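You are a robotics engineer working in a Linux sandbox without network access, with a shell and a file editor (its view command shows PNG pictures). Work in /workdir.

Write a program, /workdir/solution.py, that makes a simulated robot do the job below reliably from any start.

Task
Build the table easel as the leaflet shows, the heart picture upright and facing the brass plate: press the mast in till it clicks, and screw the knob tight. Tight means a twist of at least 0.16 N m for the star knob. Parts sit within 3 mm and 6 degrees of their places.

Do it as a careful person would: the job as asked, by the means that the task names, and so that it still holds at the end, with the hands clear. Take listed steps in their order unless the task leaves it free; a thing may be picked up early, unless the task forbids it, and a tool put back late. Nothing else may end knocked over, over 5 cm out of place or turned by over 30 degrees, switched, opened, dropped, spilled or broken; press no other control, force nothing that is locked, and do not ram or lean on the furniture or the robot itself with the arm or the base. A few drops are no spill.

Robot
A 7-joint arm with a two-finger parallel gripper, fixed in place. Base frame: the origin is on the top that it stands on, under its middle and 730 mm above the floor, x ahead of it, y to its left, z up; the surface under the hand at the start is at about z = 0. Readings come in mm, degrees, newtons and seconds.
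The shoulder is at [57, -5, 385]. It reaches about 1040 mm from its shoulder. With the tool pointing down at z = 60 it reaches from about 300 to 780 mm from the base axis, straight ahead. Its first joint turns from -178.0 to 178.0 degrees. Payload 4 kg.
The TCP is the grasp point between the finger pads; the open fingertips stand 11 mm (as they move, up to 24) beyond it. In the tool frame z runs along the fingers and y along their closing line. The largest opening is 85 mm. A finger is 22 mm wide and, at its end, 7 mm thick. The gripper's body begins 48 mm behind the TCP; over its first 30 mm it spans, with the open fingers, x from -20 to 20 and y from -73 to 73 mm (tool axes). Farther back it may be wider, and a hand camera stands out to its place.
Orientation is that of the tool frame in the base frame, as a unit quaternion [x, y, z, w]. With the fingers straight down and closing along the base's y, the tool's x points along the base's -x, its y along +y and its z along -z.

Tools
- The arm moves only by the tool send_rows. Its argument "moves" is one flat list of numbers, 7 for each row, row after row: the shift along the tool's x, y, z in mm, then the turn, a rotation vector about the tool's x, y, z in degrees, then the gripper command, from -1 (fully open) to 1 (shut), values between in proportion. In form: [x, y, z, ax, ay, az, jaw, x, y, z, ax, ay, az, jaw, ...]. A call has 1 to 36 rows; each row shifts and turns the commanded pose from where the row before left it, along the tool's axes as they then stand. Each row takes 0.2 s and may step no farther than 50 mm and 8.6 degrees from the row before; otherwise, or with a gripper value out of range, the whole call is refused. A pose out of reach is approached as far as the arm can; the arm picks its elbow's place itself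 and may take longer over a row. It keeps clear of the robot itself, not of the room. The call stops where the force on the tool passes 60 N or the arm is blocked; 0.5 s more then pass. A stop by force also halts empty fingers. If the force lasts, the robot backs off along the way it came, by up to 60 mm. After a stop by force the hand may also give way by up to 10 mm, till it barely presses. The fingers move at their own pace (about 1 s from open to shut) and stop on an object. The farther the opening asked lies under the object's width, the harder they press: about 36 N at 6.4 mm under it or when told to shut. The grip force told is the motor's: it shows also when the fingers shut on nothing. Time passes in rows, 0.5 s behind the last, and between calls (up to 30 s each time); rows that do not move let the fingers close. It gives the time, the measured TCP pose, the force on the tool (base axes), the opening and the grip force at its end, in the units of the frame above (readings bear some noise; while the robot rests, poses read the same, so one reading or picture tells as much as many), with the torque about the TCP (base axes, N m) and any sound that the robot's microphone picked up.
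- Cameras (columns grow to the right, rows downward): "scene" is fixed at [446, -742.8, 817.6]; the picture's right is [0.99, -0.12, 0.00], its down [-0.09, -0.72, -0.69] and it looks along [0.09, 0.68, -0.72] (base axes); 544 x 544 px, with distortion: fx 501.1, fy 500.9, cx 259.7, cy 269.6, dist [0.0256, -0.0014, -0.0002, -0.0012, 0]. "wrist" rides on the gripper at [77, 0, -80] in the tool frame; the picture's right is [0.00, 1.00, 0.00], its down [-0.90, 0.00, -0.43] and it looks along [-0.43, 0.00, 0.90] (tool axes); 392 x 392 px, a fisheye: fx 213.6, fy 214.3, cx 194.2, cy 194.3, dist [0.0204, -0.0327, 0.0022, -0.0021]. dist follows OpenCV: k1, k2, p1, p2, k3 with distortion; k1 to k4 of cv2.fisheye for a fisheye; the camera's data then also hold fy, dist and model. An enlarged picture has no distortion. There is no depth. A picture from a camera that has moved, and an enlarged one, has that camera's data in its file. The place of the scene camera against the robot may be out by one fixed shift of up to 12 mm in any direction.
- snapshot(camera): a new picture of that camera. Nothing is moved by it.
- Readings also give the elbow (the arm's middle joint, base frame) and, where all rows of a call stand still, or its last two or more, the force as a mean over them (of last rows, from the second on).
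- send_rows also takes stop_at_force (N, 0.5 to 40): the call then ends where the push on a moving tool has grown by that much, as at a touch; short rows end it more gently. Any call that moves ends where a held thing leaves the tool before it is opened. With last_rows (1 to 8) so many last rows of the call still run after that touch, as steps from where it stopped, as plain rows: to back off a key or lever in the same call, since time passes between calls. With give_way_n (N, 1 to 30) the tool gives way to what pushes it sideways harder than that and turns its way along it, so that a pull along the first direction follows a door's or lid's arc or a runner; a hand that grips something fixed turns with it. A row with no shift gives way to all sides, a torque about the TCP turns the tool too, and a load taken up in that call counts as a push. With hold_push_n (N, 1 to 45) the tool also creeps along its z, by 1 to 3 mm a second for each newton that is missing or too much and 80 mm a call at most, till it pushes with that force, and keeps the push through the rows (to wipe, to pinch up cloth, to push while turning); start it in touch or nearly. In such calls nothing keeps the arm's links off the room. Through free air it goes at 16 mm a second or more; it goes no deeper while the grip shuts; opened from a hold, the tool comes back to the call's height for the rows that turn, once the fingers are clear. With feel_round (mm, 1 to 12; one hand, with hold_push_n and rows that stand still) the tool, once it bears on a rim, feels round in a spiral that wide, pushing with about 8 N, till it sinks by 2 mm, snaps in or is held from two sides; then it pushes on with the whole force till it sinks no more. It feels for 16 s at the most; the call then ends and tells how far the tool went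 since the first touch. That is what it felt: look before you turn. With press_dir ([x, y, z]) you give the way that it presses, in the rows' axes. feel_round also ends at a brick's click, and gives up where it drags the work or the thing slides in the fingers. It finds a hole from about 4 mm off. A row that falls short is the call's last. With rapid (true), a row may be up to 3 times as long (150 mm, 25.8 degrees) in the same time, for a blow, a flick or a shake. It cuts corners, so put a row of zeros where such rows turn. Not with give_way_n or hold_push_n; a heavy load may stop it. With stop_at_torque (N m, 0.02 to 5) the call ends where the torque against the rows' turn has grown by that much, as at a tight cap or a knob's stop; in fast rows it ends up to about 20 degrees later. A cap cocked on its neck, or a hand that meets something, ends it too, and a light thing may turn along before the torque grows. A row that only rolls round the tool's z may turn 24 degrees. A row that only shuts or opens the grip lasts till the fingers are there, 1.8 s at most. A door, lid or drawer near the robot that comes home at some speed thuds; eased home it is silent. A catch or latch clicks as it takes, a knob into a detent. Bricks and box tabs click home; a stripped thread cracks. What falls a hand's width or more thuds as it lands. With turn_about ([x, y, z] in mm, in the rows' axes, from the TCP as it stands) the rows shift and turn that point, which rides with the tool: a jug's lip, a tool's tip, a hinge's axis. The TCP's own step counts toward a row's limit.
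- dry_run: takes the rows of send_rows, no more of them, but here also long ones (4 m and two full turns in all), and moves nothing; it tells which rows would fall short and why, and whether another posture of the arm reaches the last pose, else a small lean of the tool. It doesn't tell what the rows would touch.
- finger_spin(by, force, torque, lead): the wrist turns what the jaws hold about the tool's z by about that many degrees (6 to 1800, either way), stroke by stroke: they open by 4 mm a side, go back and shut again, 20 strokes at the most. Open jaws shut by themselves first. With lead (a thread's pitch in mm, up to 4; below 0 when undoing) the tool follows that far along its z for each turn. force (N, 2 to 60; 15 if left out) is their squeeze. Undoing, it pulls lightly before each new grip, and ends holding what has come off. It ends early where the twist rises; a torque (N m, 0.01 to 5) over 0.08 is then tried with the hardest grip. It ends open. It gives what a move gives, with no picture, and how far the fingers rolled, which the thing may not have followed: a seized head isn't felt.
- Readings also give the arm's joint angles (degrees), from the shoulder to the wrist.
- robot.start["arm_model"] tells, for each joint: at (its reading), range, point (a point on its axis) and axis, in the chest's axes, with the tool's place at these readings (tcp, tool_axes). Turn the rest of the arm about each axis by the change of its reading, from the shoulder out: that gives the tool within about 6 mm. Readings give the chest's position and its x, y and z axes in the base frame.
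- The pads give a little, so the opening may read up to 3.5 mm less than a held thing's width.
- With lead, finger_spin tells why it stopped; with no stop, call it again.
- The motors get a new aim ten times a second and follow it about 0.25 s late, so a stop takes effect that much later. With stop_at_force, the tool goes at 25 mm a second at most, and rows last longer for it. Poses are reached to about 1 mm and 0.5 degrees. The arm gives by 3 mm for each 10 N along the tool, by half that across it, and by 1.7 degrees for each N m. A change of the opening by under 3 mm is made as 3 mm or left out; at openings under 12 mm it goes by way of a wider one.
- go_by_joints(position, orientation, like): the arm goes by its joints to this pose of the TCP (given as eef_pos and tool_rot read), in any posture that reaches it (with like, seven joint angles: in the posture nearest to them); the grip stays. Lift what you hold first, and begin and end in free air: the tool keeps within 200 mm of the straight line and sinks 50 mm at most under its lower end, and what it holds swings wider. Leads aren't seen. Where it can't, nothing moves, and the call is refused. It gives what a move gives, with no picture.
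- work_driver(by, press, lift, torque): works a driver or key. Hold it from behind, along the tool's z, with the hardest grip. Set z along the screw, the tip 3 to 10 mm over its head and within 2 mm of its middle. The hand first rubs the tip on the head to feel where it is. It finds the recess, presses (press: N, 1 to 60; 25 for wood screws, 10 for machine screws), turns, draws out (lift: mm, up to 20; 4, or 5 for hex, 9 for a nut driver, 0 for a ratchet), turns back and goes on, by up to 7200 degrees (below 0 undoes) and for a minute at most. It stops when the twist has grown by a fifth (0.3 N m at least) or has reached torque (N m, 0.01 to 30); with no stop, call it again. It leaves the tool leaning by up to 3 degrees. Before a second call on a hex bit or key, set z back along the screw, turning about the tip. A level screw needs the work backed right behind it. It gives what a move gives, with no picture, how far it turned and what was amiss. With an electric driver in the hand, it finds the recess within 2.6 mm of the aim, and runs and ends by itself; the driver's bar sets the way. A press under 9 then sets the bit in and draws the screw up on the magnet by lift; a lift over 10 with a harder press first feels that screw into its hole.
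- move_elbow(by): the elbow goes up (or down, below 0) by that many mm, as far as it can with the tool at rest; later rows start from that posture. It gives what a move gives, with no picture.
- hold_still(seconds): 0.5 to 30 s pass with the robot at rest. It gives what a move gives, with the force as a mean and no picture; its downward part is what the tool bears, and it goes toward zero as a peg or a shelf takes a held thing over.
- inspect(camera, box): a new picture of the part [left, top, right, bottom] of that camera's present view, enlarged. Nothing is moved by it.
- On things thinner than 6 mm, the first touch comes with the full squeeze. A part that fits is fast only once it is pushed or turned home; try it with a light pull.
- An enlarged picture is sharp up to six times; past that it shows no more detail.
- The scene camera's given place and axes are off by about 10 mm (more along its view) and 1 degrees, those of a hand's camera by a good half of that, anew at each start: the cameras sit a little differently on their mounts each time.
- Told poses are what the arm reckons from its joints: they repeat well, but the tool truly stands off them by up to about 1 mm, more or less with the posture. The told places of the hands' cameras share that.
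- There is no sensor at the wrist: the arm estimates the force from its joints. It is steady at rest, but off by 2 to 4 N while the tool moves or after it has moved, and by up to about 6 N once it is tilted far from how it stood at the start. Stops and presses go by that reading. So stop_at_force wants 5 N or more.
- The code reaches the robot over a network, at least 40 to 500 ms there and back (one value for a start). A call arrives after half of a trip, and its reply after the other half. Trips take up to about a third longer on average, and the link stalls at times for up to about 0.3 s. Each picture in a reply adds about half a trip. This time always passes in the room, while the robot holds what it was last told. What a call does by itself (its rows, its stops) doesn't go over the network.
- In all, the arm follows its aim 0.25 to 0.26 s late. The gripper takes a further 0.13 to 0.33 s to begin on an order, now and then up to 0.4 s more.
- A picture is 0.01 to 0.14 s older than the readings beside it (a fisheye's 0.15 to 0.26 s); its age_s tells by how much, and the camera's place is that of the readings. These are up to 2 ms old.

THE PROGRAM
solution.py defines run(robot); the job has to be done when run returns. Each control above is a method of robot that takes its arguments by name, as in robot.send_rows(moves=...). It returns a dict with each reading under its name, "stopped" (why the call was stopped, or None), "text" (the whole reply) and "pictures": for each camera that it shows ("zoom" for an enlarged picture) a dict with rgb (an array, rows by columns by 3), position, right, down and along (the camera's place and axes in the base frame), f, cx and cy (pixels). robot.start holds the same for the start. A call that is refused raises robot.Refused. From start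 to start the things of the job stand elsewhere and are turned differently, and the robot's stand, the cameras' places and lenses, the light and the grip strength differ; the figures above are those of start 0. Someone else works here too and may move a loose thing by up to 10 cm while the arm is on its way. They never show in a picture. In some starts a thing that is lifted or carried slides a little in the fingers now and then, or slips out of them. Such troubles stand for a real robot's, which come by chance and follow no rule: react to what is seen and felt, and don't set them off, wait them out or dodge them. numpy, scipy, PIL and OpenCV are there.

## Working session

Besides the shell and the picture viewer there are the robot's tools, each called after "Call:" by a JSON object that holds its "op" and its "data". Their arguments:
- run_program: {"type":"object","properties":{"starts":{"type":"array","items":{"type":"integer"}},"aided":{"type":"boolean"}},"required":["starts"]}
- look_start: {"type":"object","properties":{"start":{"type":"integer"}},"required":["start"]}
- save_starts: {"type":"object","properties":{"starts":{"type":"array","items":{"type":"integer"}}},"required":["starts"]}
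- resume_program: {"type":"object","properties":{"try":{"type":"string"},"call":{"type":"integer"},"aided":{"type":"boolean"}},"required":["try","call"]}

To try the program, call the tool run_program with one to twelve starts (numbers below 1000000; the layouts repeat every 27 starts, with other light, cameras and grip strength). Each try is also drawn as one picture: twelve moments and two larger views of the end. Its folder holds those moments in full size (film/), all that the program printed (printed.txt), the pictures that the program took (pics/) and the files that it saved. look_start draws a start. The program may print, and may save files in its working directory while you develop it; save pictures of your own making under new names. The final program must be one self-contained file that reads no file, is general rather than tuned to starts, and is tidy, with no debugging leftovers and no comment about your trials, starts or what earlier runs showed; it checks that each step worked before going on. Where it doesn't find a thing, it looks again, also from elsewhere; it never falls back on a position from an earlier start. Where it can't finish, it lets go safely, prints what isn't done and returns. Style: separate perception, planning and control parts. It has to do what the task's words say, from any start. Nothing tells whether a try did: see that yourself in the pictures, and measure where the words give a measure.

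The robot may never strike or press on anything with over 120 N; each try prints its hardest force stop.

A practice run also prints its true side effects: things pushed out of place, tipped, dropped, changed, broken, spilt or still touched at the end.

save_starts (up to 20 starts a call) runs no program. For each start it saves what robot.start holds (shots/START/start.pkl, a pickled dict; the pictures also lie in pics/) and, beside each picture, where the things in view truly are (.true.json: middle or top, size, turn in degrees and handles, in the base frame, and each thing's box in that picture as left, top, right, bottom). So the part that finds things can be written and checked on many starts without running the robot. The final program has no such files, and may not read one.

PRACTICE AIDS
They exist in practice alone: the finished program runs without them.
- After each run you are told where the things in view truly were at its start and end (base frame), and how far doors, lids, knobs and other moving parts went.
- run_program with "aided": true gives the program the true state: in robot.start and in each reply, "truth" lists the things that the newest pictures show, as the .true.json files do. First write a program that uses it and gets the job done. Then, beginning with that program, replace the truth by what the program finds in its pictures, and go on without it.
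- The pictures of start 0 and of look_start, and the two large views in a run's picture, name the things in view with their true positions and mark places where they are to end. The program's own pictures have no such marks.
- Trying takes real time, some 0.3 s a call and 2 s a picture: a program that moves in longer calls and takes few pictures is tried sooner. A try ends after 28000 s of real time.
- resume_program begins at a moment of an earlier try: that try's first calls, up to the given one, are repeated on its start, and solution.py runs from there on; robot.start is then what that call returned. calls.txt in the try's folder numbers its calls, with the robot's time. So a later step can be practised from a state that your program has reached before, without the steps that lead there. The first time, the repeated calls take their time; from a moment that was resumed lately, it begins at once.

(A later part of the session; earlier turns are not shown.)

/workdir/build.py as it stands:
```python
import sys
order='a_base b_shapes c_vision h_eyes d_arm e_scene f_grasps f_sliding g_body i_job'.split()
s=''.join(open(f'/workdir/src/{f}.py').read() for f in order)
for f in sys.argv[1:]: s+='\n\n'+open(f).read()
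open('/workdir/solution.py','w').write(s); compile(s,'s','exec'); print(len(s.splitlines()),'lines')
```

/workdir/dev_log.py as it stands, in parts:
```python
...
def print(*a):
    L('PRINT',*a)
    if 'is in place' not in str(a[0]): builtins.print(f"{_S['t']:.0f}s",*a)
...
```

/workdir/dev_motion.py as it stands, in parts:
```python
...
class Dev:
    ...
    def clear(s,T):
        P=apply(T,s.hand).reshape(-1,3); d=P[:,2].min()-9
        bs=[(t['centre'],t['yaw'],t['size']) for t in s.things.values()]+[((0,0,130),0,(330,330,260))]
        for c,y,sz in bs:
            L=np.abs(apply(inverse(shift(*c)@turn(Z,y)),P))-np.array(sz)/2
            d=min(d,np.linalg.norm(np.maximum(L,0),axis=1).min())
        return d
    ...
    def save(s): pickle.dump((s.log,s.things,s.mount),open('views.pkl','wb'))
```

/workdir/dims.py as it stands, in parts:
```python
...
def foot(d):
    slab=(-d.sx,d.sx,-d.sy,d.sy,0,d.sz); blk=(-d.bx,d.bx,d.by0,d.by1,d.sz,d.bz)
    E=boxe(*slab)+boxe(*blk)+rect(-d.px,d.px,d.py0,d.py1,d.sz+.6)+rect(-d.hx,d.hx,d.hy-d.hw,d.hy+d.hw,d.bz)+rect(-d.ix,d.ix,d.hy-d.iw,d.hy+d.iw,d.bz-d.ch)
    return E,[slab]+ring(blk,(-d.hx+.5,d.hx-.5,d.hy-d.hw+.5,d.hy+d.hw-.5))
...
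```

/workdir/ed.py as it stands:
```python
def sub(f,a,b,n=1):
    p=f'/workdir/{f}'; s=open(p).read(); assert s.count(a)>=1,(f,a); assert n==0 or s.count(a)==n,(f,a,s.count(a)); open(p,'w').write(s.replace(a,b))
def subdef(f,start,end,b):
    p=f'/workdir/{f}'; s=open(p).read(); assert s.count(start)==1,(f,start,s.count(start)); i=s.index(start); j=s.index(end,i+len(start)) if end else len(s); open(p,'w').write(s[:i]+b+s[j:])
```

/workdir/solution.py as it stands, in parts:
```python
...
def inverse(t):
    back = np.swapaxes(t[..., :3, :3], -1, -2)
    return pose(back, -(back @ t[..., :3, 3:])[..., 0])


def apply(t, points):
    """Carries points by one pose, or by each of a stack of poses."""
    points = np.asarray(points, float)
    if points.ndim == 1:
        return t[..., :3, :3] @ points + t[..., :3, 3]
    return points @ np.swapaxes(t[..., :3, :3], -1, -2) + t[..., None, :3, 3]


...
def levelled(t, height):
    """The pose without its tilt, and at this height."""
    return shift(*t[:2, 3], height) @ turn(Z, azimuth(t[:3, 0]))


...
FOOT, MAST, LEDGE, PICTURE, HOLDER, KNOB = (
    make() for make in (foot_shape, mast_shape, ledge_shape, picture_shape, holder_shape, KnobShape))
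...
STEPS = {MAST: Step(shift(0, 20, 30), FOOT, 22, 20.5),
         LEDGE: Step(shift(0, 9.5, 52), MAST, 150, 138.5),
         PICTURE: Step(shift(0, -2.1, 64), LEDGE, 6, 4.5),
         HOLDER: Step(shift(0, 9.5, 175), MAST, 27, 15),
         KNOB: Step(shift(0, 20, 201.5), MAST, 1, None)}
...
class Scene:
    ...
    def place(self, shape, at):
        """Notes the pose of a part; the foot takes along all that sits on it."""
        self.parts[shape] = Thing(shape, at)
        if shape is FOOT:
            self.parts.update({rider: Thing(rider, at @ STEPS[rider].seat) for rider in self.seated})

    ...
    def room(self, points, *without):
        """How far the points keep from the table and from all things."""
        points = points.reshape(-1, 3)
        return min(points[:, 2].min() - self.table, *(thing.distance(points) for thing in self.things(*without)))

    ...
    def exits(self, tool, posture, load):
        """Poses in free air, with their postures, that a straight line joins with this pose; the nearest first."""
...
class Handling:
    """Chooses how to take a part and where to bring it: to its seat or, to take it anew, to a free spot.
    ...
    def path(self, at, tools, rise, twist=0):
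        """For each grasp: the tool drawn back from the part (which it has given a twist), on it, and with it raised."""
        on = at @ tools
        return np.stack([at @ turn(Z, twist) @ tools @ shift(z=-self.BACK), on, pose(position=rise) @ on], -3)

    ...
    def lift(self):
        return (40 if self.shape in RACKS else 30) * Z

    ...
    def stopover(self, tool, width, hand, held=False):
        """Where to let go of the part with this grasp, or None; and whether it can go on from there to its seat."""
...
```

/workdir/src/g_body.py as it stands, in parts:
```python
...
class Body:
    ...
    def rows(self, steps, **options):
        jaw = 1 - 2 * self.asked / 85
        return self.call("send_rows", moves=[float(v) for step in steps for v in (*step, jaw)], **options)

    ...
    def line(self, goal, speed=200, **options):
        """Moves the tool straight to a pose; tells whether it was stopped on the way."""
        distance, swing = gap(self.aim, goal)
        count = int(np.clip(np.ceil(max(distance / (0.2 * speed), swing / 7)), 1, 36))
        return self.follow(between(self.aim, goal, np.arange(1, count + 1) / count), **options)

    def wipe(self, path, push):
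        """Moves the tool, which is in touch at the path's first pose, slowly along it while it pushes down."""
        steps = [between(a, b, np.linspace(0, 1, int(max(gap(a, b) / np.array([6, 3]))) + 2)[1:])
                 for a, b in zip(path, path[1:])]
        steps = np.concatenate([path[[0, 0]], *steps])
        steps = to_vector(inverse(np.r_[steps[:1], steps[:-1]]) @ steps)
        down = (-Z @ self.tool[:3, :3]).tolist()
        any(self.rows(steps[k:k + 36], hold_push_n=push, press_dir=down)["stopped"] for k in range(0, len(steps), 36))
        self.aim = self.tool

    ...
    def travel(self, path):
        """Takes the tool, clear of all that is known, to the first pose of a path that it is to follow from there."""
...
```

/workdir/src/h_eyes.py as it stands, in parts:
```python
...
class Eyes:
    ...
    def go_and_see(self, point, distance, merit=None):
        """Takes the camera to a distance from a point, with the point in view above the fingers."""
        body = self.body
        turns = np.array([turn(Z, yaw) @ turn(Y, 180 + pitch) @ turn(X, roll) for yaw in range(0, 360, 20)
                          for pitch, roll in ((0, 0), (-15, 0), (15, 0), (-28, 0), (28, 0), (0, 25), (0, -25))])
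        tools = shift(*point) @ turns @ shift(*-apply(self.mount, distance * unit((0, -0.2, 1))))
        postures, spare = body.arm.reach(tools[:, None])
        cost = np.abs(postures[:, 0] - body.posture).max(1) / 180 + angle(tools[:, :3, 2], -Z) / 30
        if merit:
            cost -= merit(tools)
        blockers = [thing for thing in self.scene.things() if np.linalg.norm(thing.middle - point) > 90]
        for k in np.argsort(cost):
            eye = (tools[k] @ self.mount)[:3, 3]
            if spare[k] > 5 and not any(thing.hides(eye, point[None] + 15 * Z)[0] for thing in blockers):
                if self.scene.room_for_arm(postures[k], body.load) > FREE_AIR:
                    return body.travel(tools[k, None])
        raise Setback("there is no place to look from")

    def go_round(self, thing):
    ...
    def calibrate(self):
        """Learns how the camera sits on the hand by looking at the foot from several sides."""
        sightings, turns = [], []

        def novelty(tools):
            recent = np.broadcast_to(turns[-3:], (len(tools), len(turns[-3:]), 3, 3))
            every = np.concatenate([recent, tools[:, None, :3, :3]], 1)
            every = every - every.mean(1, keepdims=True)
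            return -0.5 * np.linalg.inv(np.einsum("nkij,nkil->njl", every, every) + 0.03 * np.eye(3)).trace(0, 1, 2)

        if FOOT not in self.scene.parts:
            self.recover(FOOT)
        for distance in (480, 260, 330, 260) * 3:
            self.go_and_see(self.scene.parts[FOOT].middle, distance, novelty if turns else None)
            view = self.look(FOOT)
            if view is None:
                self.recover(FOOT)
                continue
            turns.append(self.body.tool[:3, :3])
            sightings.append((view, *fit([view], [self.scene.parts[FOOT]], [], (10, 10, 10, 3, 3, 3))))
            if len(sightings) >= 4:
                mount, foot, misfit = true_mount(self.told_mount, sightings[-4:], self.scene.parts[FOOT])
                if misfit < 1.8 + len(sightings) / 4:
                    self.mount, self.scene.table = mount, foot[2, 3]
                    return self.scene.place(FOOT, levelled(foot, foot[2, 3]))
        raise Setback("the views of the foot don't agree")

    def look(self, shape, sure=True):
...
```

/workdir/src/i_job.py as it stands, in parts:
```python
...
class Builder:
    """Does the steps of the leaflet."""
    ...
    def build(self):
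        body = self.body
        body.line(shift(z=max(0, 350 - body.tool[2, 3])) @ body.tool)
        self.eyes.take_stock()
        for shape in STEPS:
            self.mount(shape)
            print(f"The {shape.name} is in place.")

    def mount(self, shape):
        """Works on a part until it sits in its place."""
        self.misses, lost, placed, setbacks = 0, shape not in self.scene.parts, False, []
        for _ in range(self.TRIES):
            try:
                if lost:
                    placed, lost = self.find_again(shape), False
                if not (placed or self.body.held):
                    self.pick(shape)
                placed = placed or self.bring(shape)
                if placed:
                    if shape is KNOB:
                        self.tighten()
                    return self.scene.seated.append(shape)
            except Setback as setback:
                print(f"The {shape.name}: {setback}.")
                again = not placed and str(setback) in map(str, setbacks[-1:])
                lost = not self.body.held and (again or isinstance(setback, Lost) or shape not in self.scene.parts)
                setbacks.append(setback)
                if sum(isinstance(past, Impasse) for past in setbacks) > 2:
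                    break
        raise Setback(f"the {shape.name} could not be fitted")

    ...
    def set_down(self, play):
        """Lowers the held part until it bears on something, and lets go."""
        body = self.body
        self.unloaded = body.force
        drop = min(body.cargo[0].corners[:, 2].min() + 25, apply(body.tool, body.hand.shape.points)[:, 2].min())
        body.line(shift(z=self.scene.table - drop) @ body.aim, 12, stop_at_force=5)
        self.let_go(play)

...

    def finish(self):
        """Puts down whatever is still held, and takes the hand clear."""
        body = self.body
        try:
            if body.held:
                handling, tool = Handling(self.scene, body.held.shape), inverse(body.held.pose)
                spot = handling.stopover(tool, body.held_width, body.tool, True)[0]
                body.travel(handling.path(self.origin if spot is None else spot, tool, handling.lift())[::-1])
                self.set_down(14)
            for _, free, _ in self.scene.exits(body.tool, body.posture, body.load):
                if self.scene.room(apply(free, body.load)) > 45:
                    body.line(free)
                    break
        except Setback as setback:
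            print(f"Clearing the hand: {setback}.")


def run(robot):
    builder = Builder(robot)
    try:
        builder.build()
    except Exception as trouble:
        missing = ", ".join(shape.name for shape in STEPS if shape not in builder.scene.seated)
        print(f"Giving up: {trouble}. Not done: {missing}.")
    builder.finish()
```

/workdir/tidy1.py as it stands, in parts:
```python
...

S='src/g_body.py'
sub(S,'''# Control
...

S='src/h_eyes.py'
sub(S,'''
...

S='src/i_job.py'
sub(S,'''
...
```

```bash
cd /workdir && cat > tidy2.py <<'EOF'
from ed import sub,subdef
S='src/g_body.py'
sub(S,'''        any(self.rows(steps[k:k + 36], hold_push_n=push, press_dir=down)["stopped"] for k in range(0, len(steps), 36))
''','''        for k in range(0, len(steps), 36):
            if self.rows(steps[k:k + 36], hold_push_n=push, press_dir=down)["stopped"]:
                break
''')
S='src/h_eyes.py'
sub(S,'''                    return body.travel(tools[k, None])
''','''                    body.travel(tools[k, None])
                    return
''')
sub(S,'''                    return self.scene.place(FOOT, levelled(foot, foot[2, 3]))
''','''                    self.scene.place(FOOT, levelled(foot, foot[2, 3]))
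                    return
''')
S='src/i_job.py'
sub(S,'''                    return self.scene.seated.append(shape)
''','''                    self.scene.seated.append(shape)
                    return
''')
subdef(S,'''    def finish(self):''',None,'''    def finish(self):
        """Puts down whatever is still held, on a free spot if one can be reached, and takes the hand clear."""
        body, scene = self.body, self.scene
        if body.held:
            with contextlib.suppress(Setback):
                handling, tool = Handling(scene, body.held.shape), inverse(body.held.pose)
                spot = handling.stopover(tool, body.held_width, body.tool, True)[0]
                body.travel(handling.path(self.origin if spot is None else spot, tool, handling.lift())[::-1])
        if body.held:
            with contextlib.suppress(Setback):
                self.set_down(14)
        for _, free, _ in scene.exits(body.tool, body.posture, body.load):
            if scene.room(apply(free, body.load)) > 45:
                body.line(free)
                break


def run(robot):
    builder = Builder(robot)
    try:
        builder.build()
    except Exception as trouble:
        missing = ", ".join(shape.name for shape in STEPS if shape not in builder.scene.seated)
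        print(f"Giving up: {trouble}. Not done: {missing}.")
    try:
        builder.finish()
    except Exception as trouble:
        print(f"The hand could not be taken clear: {trouble}.")
''')
EOF
python3 tidy2.py && python3 build.py && python3 unused.py && awk 'length>120' solution.py && python3 -c "import solution"
```

```text
2354 lines
unused def __getitem__ 1546
```

Call:
{"op": "run_program", "data": {"starts": [200,201,202,203,204,205,206,207,208,209,210,211], "aided": false}}

```text
start 200: the program ran to its end; ended at 618 s after 207 calls; force stops 0; side effects: none; picture: runs/037_start200/film.png
truly, at the start (base frame, mm): easel foot middle [576.0, 127.0, 26.0], turned -145.0 degrees; easel ledge middle [291.0, -17.0, 18.0], turned -96.0 degrees; heart picture middle [822.0, 214.0, 68.0], turned 43.0 degrees; top holder middle [635.0, 330.0, 15.0], turned -135.0 degrees; easel mast middle [414.0, -97.0, 95.0], turned 42.0 degrees; star knob middle [337.0, -175.0, 20.0], turned 77.0 degrees; easel leaflet middle [341.0, 369.0, 133.0], turned 29.0 degrees; mast board middle [342.0, -62.0, 17.0], turned 42.0 degrees
truly, at the end (base frame, mm): easel foot middle [576.0, 127.0, 26.0], turned -145.0 degrees; easel ledge middle [582.0, 120.0, 61.0], turned -145.0 degrees; heart picture middle [576.0, 130.0, 123.0], turned -145.0 degrees; top holder middle [581.0, 120.0, 184.0], turned -145.0 degrees; easel mast middle [587.0, 111.0, 116.0], turned 35.0 degrees; star knob middle [587.0, 111.0, 204.0], turned 96.0 degrees; picture board middle [782.0, 286.0, 15.0], turned 43.0 degrees; easel leaflet middle [341.0, 369.0, 133.0], turned 29.0 degrees; mast board middle [342.0, -62.0, 17.0], turned 42.0 degrees
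The mast is in place.
The ledge is in place.
The picture is in place.
The top holder is in place.
The star knob is in place.

start 201: the program ran to its end; ended at 603 s after 181 calls; force stops 0; side effects: none; picture: runs/037_start201/film.png
truly, at the start (base frame, mm): easel foot middle [565.0, 16.0, 26.0], turned -178.0 degrees; easel ledge middle [388.0, -90.0, 18.0], turned -176.0 degrees; heart picture middle [813.0, 205.0, 68.0], turned 48.0 degrees; top holder middle [577.0, 257.0, 14.0], turned 137.0 degrees; easel mast middle [382.0, -206.0, 95.0], turned 30.0 degrees; star knob middle [450.0, -216.0, 20.0], turned 128.0 degrees; easel leaflet middle [276.0, 232.0, 133.0], turned 36.0 degrees; mast board middle [319.0, -156.0, 17.0], turned 30.0 degrees
truly, at the end (base frame, mm): easel foot middle [565.0, 16.0, 26.0], turned -178.0 degrees; easel ledge middle [565.0, 7.0, 61.0], turned -178.0 degrees; heart picture middle [565.0, 18.0, 123.0], turned -178.0 degrees; top holder middle [565.0, 7.0, 184.0], turned -178.0 degrees; easel mast middle [565.0, -4.0, 116.0], turned 2.0 degrees; star knob middle [565.0, -4.0, 204.0], turned 124.0 degrees; mast board middle [319.0, -156.0, 17.0], turned 30.0 degrees; easel leaflet middle [276.0, 232.0, 133.0], turned 36.0 degrees
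The mast is in place.
The ledge is in place.
The picture is in place.
The top holder is in place.
The star knob is in place.

start 202: the simulator could not run this start; take another

start 203: the program ran to its end; ended at 600 s after 177 calls; force stops 0; side effects: none; picture: runs/037_start203/film.png
truly, at the start (base frame, mm): easel foot middle [475.0, 47.0, 26.0], turned -110.0 degrees; easel ledge middle [206.0, -164.0, 18.0], turned 24.0 degrees; heart picture middle [769.0, 170.0, 68.0], turned 56.0 degrees; top holder middle [560.0, 244.0, 15.0], turned 171.0 degrees; easel mast middle [304.0, -205.0, 95.0], turned 35.0 degrees; star knob middle [247.0, -241.0, 20.0], turned -54.0 degrees; picture board middle [714.0, 231.0, 15.0], turned 56.0 degrees; easel leaflet middle [272.0, 269.0, 133.0], turned 39.0 degrees
truly, at the end (base frame, mm): easel foot middle [475.0, 47.0, 26.0], turned -110.0 degrees; easel ledge middle [484.0, 44.0, 61.0], turned -109.0 degrees; heart picture middle [473.0, 48.0, 123.0], turned -109.0 degrees; top holder middle [484.0, 43.0, 184.0], turned -109.0 degrees; easel mast middle [493.0, 40.0, 116.0], turned 71.0 degrees; star knob middle [493.0, 40.0, 204.0], turned -49.0 degrees; easel leaflet middle [272.0, 269.0, 133.0], turned 39.0 degrees; picture board middle [714.0, 231.0, 15.0], turned 56.0 degrees; mast board middle [236.0, -160.0, 17.0], turned 35.0 degrees
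The mast is in place.
The ledge is in place.
The picture is in place.
The top holder is in place.
The star knob is in place.

start 204: the program ran to its end; ended at 707 s after 232 calls; force stops 0; side effects: none; picture: runs/037_start204/film.png
truly, at the start (base frame, mm): easel foot middle [361.0, 311.0, 26.0], turned -18.0 degrees; easel ledge middle [560.0, 259.0, 18.0], turned -47.0 degrees; heart picture middle [74.0, 476.0, 68.0], turned -179.0 degrees; top holder middle [29.0, 397.0, 18.0], turned -139.0 degrees; easel mast middle [648.0, 419.0, 95.0], turned 161.0 degrees; star knob middle [767.0, 333.0, 20.0], turned -121.0 degrees; picture board middle [55.0, 396.0, 15.0], turned -179.0 degrees
truly, at the end (base frame, mm): easel foot middle [362.0, 311.0, 26.0], turned -18.0 degrees; easel ledge middle [365.0, 320.0, 61.0], turned -18.0 degrees; heart picture middle [361.0, 308.0, 123.0], turned -18.0 degrees; top holder middle [365.0, 320.0, 184.0], turned -18.0 degrees; easel mast middle [368.0, 330.0, 116.0], turned 162.0 degrees; star knob middle [368.0, 330.0, 204.0], turned -136.0 degrees; easel leaflet middle [435.0, 36.0, 133.0], turned -172.0 degrees; mast board middle [653.0, 338.0, 17.0], turned 161.0 degrees; picture board middle [55.0, 396.0, 15.0], turned -179.0 degrees
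The mast: it didn't go home.
The mast is in place.
The ledge is in place.
The picture is in place.
The top holder: it slipped out of the fingers.
The top holder is in place.
The star knob is in place.

start 205: the program ran to its end; ended at 595 s after 181 calls; force stops 0; side effects: none; picture: runs/037_start205/film.png
truly, at the start (base frame, mm): easel foot middle [370.0, 452.0, 26.0], turned 100.0 degrees; easel ledge middle [288.0, 139.0, 18.0], turned -105.0 degrees; heart picture middle [457.0, 693.0, 68.0], turned 79.0 degrees; top holder middle [315.0, 605.0, 14.0], turned 173.0 degrees; easel mast middle [422.0, 184.0, 95.0], turned 84.0 degrees; star knob middle [404.0, 270.0, 20.0], turned 43.0 degrees; mast board middle [344.0, 162.0, 17.0], turned 84.0 degrees
truly, at the end (base frame, mm): easel foot middle [370.0, 452.0, 26.0], turned 100.0 degrees; easel ledge middle [361.0, 451.0, 61.0], turned 100.0 degrees; heart picture middle [372.0, 453.0, 123.0], turned 100.0 degrees; top holder middle [361.0, 450.0, 184.0], turned 100.0 degrees; star knob middle [351.0, 449.0, 204.0], turned 42.0 degrees; easel leaflet middle [33.0, 526.0, 133.0], turned 104.0 degrees; picture board middle [382.0, 728.0, 15.0], turned 79.0 degrees; mast board middle [344.0, 162.0, 17.0], turned 84.0 degrees
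The mast is in place.
The ledge is in place.
The picture is in place.
The top holder is in place.
The star knob is in place.

start 206: the program ran to its end; ended at 658 s after 218 calls; force stops 0; side effects: none; picture: runs/037_start206/film.png
truly, at the start (base frame, mm): easel foot middle [448.0, 115.0, 26.0], turned 118.0 degrees; easel ledge middle [363.0, -64.0, 18.0], turned 156.0 degrees; heart picture middle [752.0, 250.0, 68.0], turned 70.0 degrees; top holder middle [692.0, 253.0, 18.0], turned 137.0 degrees; easel mast middle [348.0, -169.0, 95.0], turned 50.0 degrees; star knob middle [184.0, -161.0, 20.0], turned -133.0 degrees; picture board middle [684.0, 296.0, 15.0], turned 70.0 degrees; easel leaflet middle [265.0, 366.0, 133.0], turned 58.0 degrees
truly, at the end (base frame, mm): easel foot middle [448.0, 115.0, 26.0], turned 118.0 degrees; easel ledge middle [439.0, 110.0, 61.0], turned 117.0 degrees; heart picture middle [450.0, 115.0, 123.0], turned 118.0 degrees; top holder middle [439.0, 110.0, 184.0], turned 118.0 degrees; easel mast middle [430.0, 105.0, 116.0], turned 118.0 degrees; star knob middle [430.0, 105.0, 204.0], turned -117.0 degrees; easel leaflet middle [265.0, 366.0, 133.0], turned 58.0 degrees; mast board middle [271.0, -144.0, 17.0], turned 50.0 degrees; picture board middle [684.0, 296.0, 15.0], turned 70.0 degrees
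The mast is in place.
The ledge is in place.
The picture: it doesn't show in its place.
The picture is in place.
The top holder is in place.
The star knob is in place.

start 207: the program ran to its end; ended at 590 s after 189 calls; force stops 0; side effects: none; picture: runs/037_start207/film.png
truly, at the start (base frame, mm): easel foot middle [476.0, -5.0, 26.0], turned -95.0 degrees; easel ledge middle [317.0, -344.0, 18.0], turned -120.0 degrees; heart picture middle [757.0, 127.0, 68.0], turned 62.0 degrees; top holder middle [642.0, 85.0, 18.0], turned 179.0 degrees; easel mast middle [361.0, -258.0, 95.0], turned 62.0 degrees; star knob middle [416.0, -220.0, 20.0], turned -172.0 degrees; easel leaflet middle [318.0, 221.0, 133.0], turned 42.0 degrees; picture board middle [696.0, 182.0, 15.0], turned 62.0 degrees
truly, at the end (base frame, mm): easel foot middle [476.0, -5.0, 26.0], turned -95.0 degrees; easel ledge middle [486.0, -5.0, 61.0], turned -94.0 degrees; heart picture middle [474.0, -4.0, 123.0], turned -94.0 degrees; top holder middle [486.0, -5.0, 184.0], turned -94.0 degrees; easel mast middle [496.0, -6.0, 116.0], turned 86.0 degrees; star knob middle [496.0, -6.0, 204.0], turned -154.0 degrees; easel leaflet middle [318.0, 221.0, 133.0], turned 42.0 degrees; picture board middle [696.0, 182.0, 15.0], turned 62.0 degrees; mast board middle [280.0, -249.0, 17.0], turned 62.0 degrees
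The mast is in place.
The ledge is in place.
The picture is in place.
The top holder is in place.
The star knob: the hand met something on the way to it.
The star knob is in place.

start 208: the program ran to its end; ended at 555 s after 175 calls; force stops 0; side effects: none; picture: runs/037_start208/film.png
truly, at the start (base frame, mm): easel foot middle [498.0, 10.0, 26.0], turned -128.0 degrees; easel ledge middle [652.0, -161.0, 18.0], turned -128.0 degrees; heart picture middle [432.0, 253.0, 68.0], turned 132.0 degrees; top holder middle [315.0, 182.0, 18.0], turned 14.0 degrees; easel mast middle [751.0, -127.0, 95.0], turned 123.0 degrees; star knob middle [829.0, -186.0, 20.0], turned -34.0 degrees; easel leaflet middle [352.0, -237.0, 133.0], turned 128.0 degrees; mast board middle [704.0, -193.0, 17.0], turned 123.0 degrees
truly, at the end (base frame, mm): easel foot middle [498.0, 10.0, 26.0], turned -128.0 degrees; easel ledge middle [505.0, 4.0, 61.0], turned -129.0 degrees; heart picture middle [496.0, 11.0, 123.0], turned -129.0 degrees; top holder middle [505.0, 4.0, 184.0], turned -128.0 degrees; easel mast middle [513.0, -3.0, 116.0], turned 52.0 degrees; star knob middle [513.0, -3.0, 204.0], turned -6.0 degrees; easel leaflet middle [352.0, -237.0, 133.0], turned 128.0 degrees; picture board middle [359.0, 215.0, 15.0], turned 132.0 degrees; mast board middle [704.0, -193.0, 17.0], turned 123.0 degrees
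The mast is in place.
The ledge is in place.
The picture is in place.
The top holder is in place.
The star knob is in place.

start 209: the program ran to its end; ended at 745 s after 245 calls; force stops 0; side effects: none; picture: runs/037_start209/film.png
truly, at the start (base frame, mm): easel foot middle [519.0, 85.0, 26.0], turned -92.0 degrees; easel ledge middle [206.0, -86.0, 18.0], turned 155.0 degrees; heart picture middle [750.0, 209.0, 68.0], turned 49.0 degrees; top holder middle [657.0, 332.0, 18.0], turned -158.0 degrees; easel mast middle [339.0, -173.0, 95.0], turned 47.0 degrees; star knob middle [310.0, -297.0, 11.0], turned -81.0 degrees; easel leaflet middle [257.0, 271.0, 133.0], turned 46.0 degrees; picture board middle [703.0, 276.0, 15.0], turned 49.0 degrees
truly, at the end (base frame, mm): easel foot middle [520.0, 85.0, 26.0], turned -92.0 degrees; easel ledge middle [529.0, 85.0, 61.0], turned -92.0 degrees; heart picture middle [518.0, 86.0, 123.0], turned -92.0 degrees; top holder middle [529.0, 84.0, 184.0], turned -92.0 degrees; easel mast middle [540.0, 84.0, 116.0], turned 88.0 degrees; star knob middle [540.0, 84.0, 204.0], turned -92.0 degrees; picture board middle [703.0, 276.0, 15.0], turned 49.0 degrees; easel leaflet middle [257.0, 271.0, 133.0], turned 46.0 degrees
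The mast is in place.
The ledge is in place.
The picture is in place.
The top holder: it slipped out of the fingers.
The top holder: the fingers didn't shut on it.
The top holder is in place.
The star knob is in place.

start 210: the program ran to its end; ended at 597 s after 182 calls; force stops 0; side effects: none; picture: runs/037_start210/film.png
truly, at the start (base frame, mm): easel foot middle [525.0, 65.0, 26.0], turned 128.0 degrees; easel ledge middle [370.0, -4.0, 18.0], turned -32.0 degrees; heart picture middle [737.0, 237.0, 68.0], turned 38.0 degrees; top holder middle [676.0, 149.0, 18.0], turned 123.0 degrees; easel mast middle [362.0, -150.0, 95.0], turned 38.0 degrees; star knob middle [342.0, -265.0, 11.0], turned -138.0 degrees; easel leaflet middle [263.0, 286.0, 133.0], turned 46.0 degrees; picture board middle [704.0, 313.0, 15.0], turned 38.0 degrees
truly, at the end (base frame, mm): easel foot middle [524.0, 64.0, 26.0], turned 127.0 degrees; easel ledge middle [517.0, 58.0, 61.0], turned 127.0 degrees; heart picture middle [527.0, 65.0, 123.0], turned 127.0 degrees; top holder middle [517.0, 58.0, 184.0], turned 127.0 degrees; easel mast middle [508.0, 52.0, 116.0], turned 127.0 degrees; star knob middle [508.0, 52.0, 204.0], turned -112.0 degrees; easel leaflet middle [263.0, 286.0, 133.0], turned 46.0 degrees; mast board middle [292.0, -110.0, 17.0], turned 38.0 degrees; picture board middle [704.0, 313.0, 15.0], turned 38.0 degrees
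The mast is in place.
The ledge is in place.
The picture is in place.
The top holder is in place.
The star knob is in place.

start 211: the program ran to its end; ended at 757 s after 221 calls; force stops 0; side effects: none; picture: runs/037_start211/film.png
truly, at the start (base frame, mm): easel foot middle [505.0, -79.0, 26.0], turned 174.0 degrees; easel ledge middle [864.0, -291.0, 16.0], turned 54.0 degrees; heart picture middle [350.0, 179.0, 68.0], turned 105.0 degrees; top holder middle [286.0, 131.0, 18.0], turned 3.0 degrees; easel mast middle [725.0, -200.0, 95.0], turned 137.0 degrees; star knob middle [610.0, -208.0, 20.0], turned -166.0 degrees; easel leaflet middle [369.0, -313.0, 133.0], turned 135.0 degrees; mast board middle [695.0, -275.0, 17.0], turned 137.0 degrees
truly, at the end (base frame, mm): easel foot middle [505.0, -79.0, 26.0], turned 174.0 degrees; easel ledge middle [504.0, -88.0, 61.0], turned 174.0 degrees; heart picture middle [505.0, -77.0, 123.0], turned 173.0 degrees; top holder middle [504.0, -89.0, 184.0], turned 174.0 degrees; easel mast middle [503.0, -99.0, 116.0], turned 174.0 degrees; star knob middle [503.0, -99.0, 204.0], turned 175.0 degrees; easel leaflet middle [369.0, -313.0, 133.0], turned 135.0 degrees; mast board middle [695.0, -275.0, 17.0], turned 137.0 degrees
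The mast is in place.
The ledge: the fingers didn't shut on it.
The ledge is in place.
The picture is in place.
The top holder is in place.
The star knob is in place.
```

View /workdir/runs/037_start206/film.png

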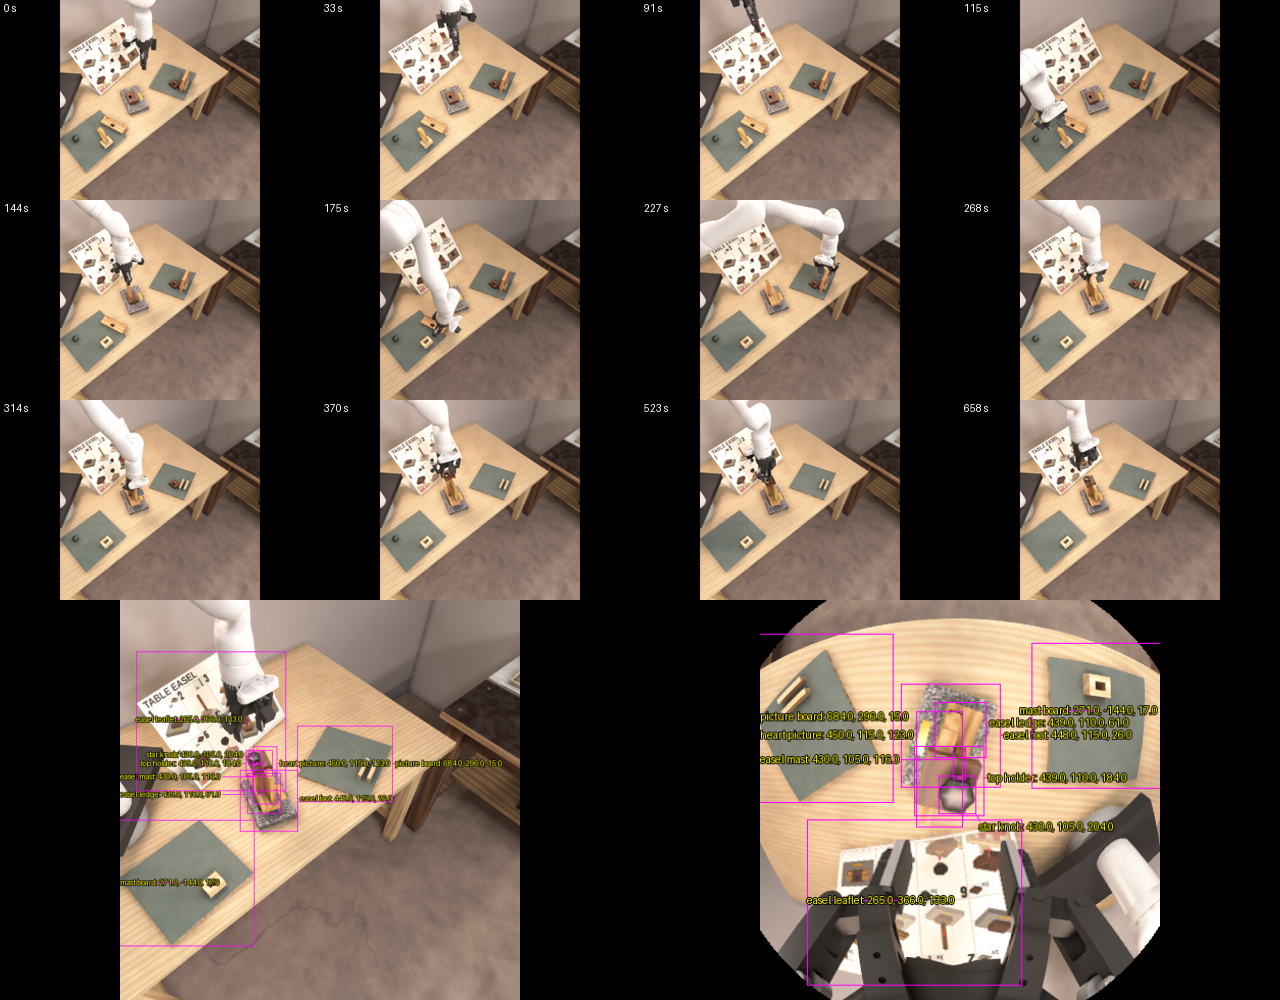

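```bash
cd /workdir && cp -r src src_037 && cp solution.py solution_037.py && ls runs/037_start206 runs/037_start206/film && ls runs/037_start206/pics | tail -30 && cat runs/037_start206/printed.txt && tail -25 runs/037_start206/calls.txt
```

```text
runs/037_start206:
calls.txt
film
film.png
pics
printed.txt
solution.py

runs/037_start206/film:
00_0s.png
01_33s.png
02_91s.png
03_115s.png
04_144s.png
05_175s.png
06_227s.png
07_268s.png
08_314s.png
09_370s.png
10_523s.png
11_658s.png
184_zoom.json
184_zoom.png
192_zoom.json
192_zoom.png
196_zoom.json
196_zoom.png
197_zoom.json
197_zoom.png
202_zoom.json
202_zoom.png
208_zoom.json
208_zoom.png
209_zoom.json
209_zoom.png
213_zoom.json
213_zoom.png
221_zoom.json
221_zoom.png
224_zoom.json
224_zoom.png
225_zoom.json
225_zoom.png
235_zoom.json
235_zoom.png
236_zoom.json
236_zoom.png
251_zoom.json
251_zoom.png
252_zoom.json
252_zoom.png
The mast is in place.
The ledge is in place.
The picture: it doesn't show in its place.
The picture is in place.
The top holder is in place.
The star knob is in place.
194 430.2 s inspect
195 433.0 s send_rows
196 434.4 s send_rows
197 436.8 s send_rows
198 438.1 s send_rows
199 439.3 s send_rows
200 440.7 s send_rows
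201 442.5 s send_rows
202 443.7 s hold_still
203 444.0 s inspect
204 445.2 s inspect
205 449.8 s go_by_joints
206 451.1 s send_rows
207 452.1 s send_rows
208 456.3 s send_rows
209 458.3 s send_rows
210 523.2 s finger_spin
211 585.6 s finger_spin
212 650.7 s finger_spin
213 652.1 s send_rows
214 653.9 s send_rows
215 655.2 s hold_still
216 655.4 s inspect
217 656.6 s inspect
218 658.4 s send_rows
```

```bash
cd /workdir && cat > hearts.py <<'EOF'
import sys,glob,numpy as np
from PIL import Image,ImageDraw
runs=sorted(glob.glob(f'runs/{sys.argv[1]}_start*')); ims=[]
for r in runs:
    ps=sorted(glob.glob(r+'/pics/*_zoom.png'))
    if not ps: continue
    reds=[]
    for p in ps:
        a=np.log(np.asarray(Image.open(p).convert('RGB').resize((128,128)),float)+12)
        reds.append(((a[...,0]-a[...,1]>0.6)&(np.abs(a[...,1]-a[...,2])<0.3)).sum())
    reds=np.array(reds); k=[i for i in range(len(ps)) if reds[i]>0.45*reds[len(ps)//2:].max()][-1]
    im=Image.open(ps[k]).convert('RGB').resize((300,300)); ImageDraw.Draw(im).text((3,3),f'{r[-3:]} {k}/{len(ps)}',fill=(0,0,255)); ims.append(im)
M=Image.new('RGB',(1200,300*((len(ims)+3)//4)))
for i,im in enumerate(ims): M.paste(im,(300*(i%4),300*(i//4)))
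M.save('v/hearts.png')
EOF
python3 hearts.py 037
```

```text
(no output)
```

View /workdir/v/hearts.png

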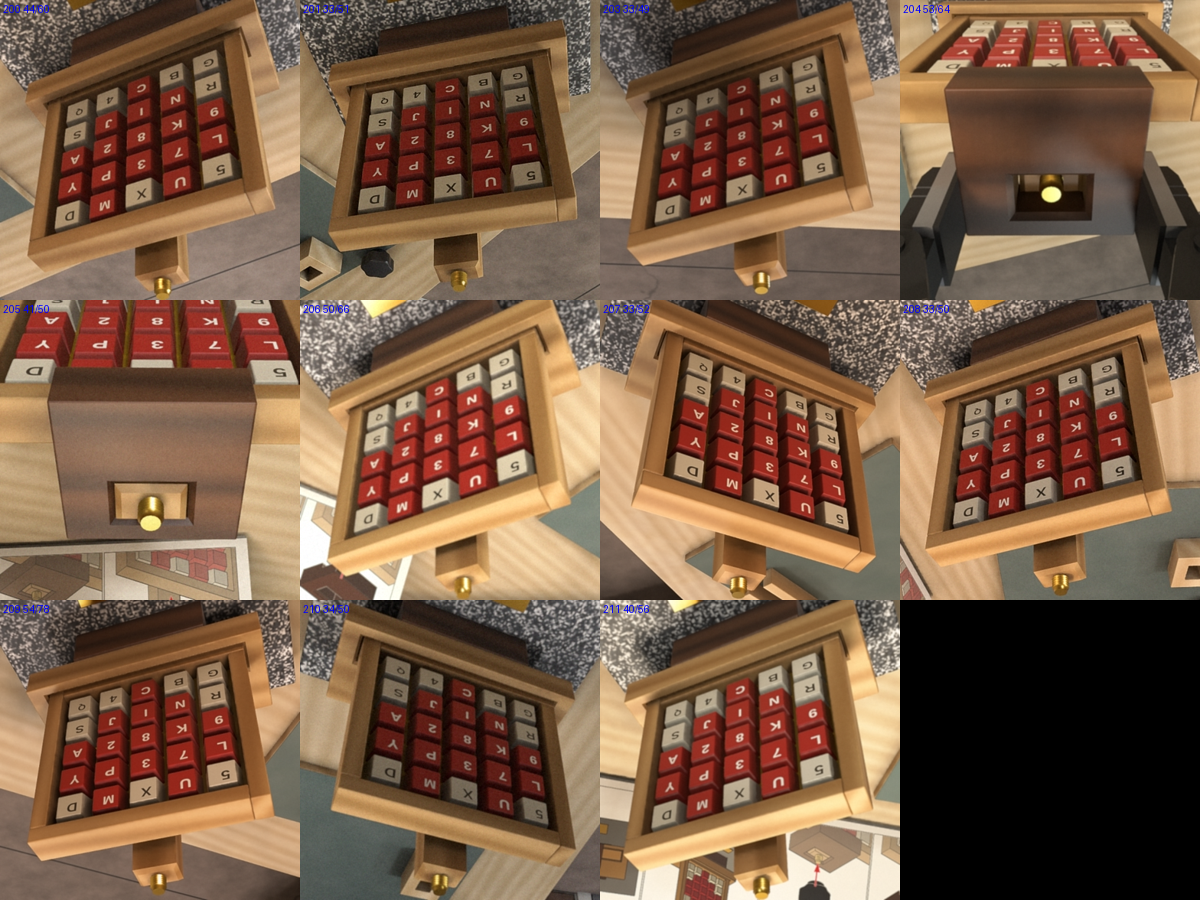

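```bash
cd /workdir && cat > strip.py <<'EOF'
import sys,glob,numpy as np
from PIL import Image,ImageDraw
r=sys.argv[1]; a,b=int(sys.argv[2]),int(sys.argv[3])
ps=sorted(glob.glob(f'runs/{r}/pics/*_zoom.png'))[a:b]
n=5; s=250
M=Image.new('RGB',(n*s,s*((len(ps)+n-1)//n)))
for i,p in enumerate(ps):
    im=Image.open(p).convert('RGB').resize((s,s)); ImageDraw.Draw(im).text((3,3),f'{a+i} {p[-12:-9]}',fill=(0,0,255)); M.paste(im,(s*(i%n),s*(i//n)))
M.save(sys.argv[4] if len(sys.argv)>4 else 'v/strip.png')
EOF
python3 strip.py 037_start206 28 53 v/s206.png; python3 strip.py 037_start207 38 53 v/s207.png; python3 strip.py 037_start211 16 31 v/s211.png
```

```text
(no output)
```

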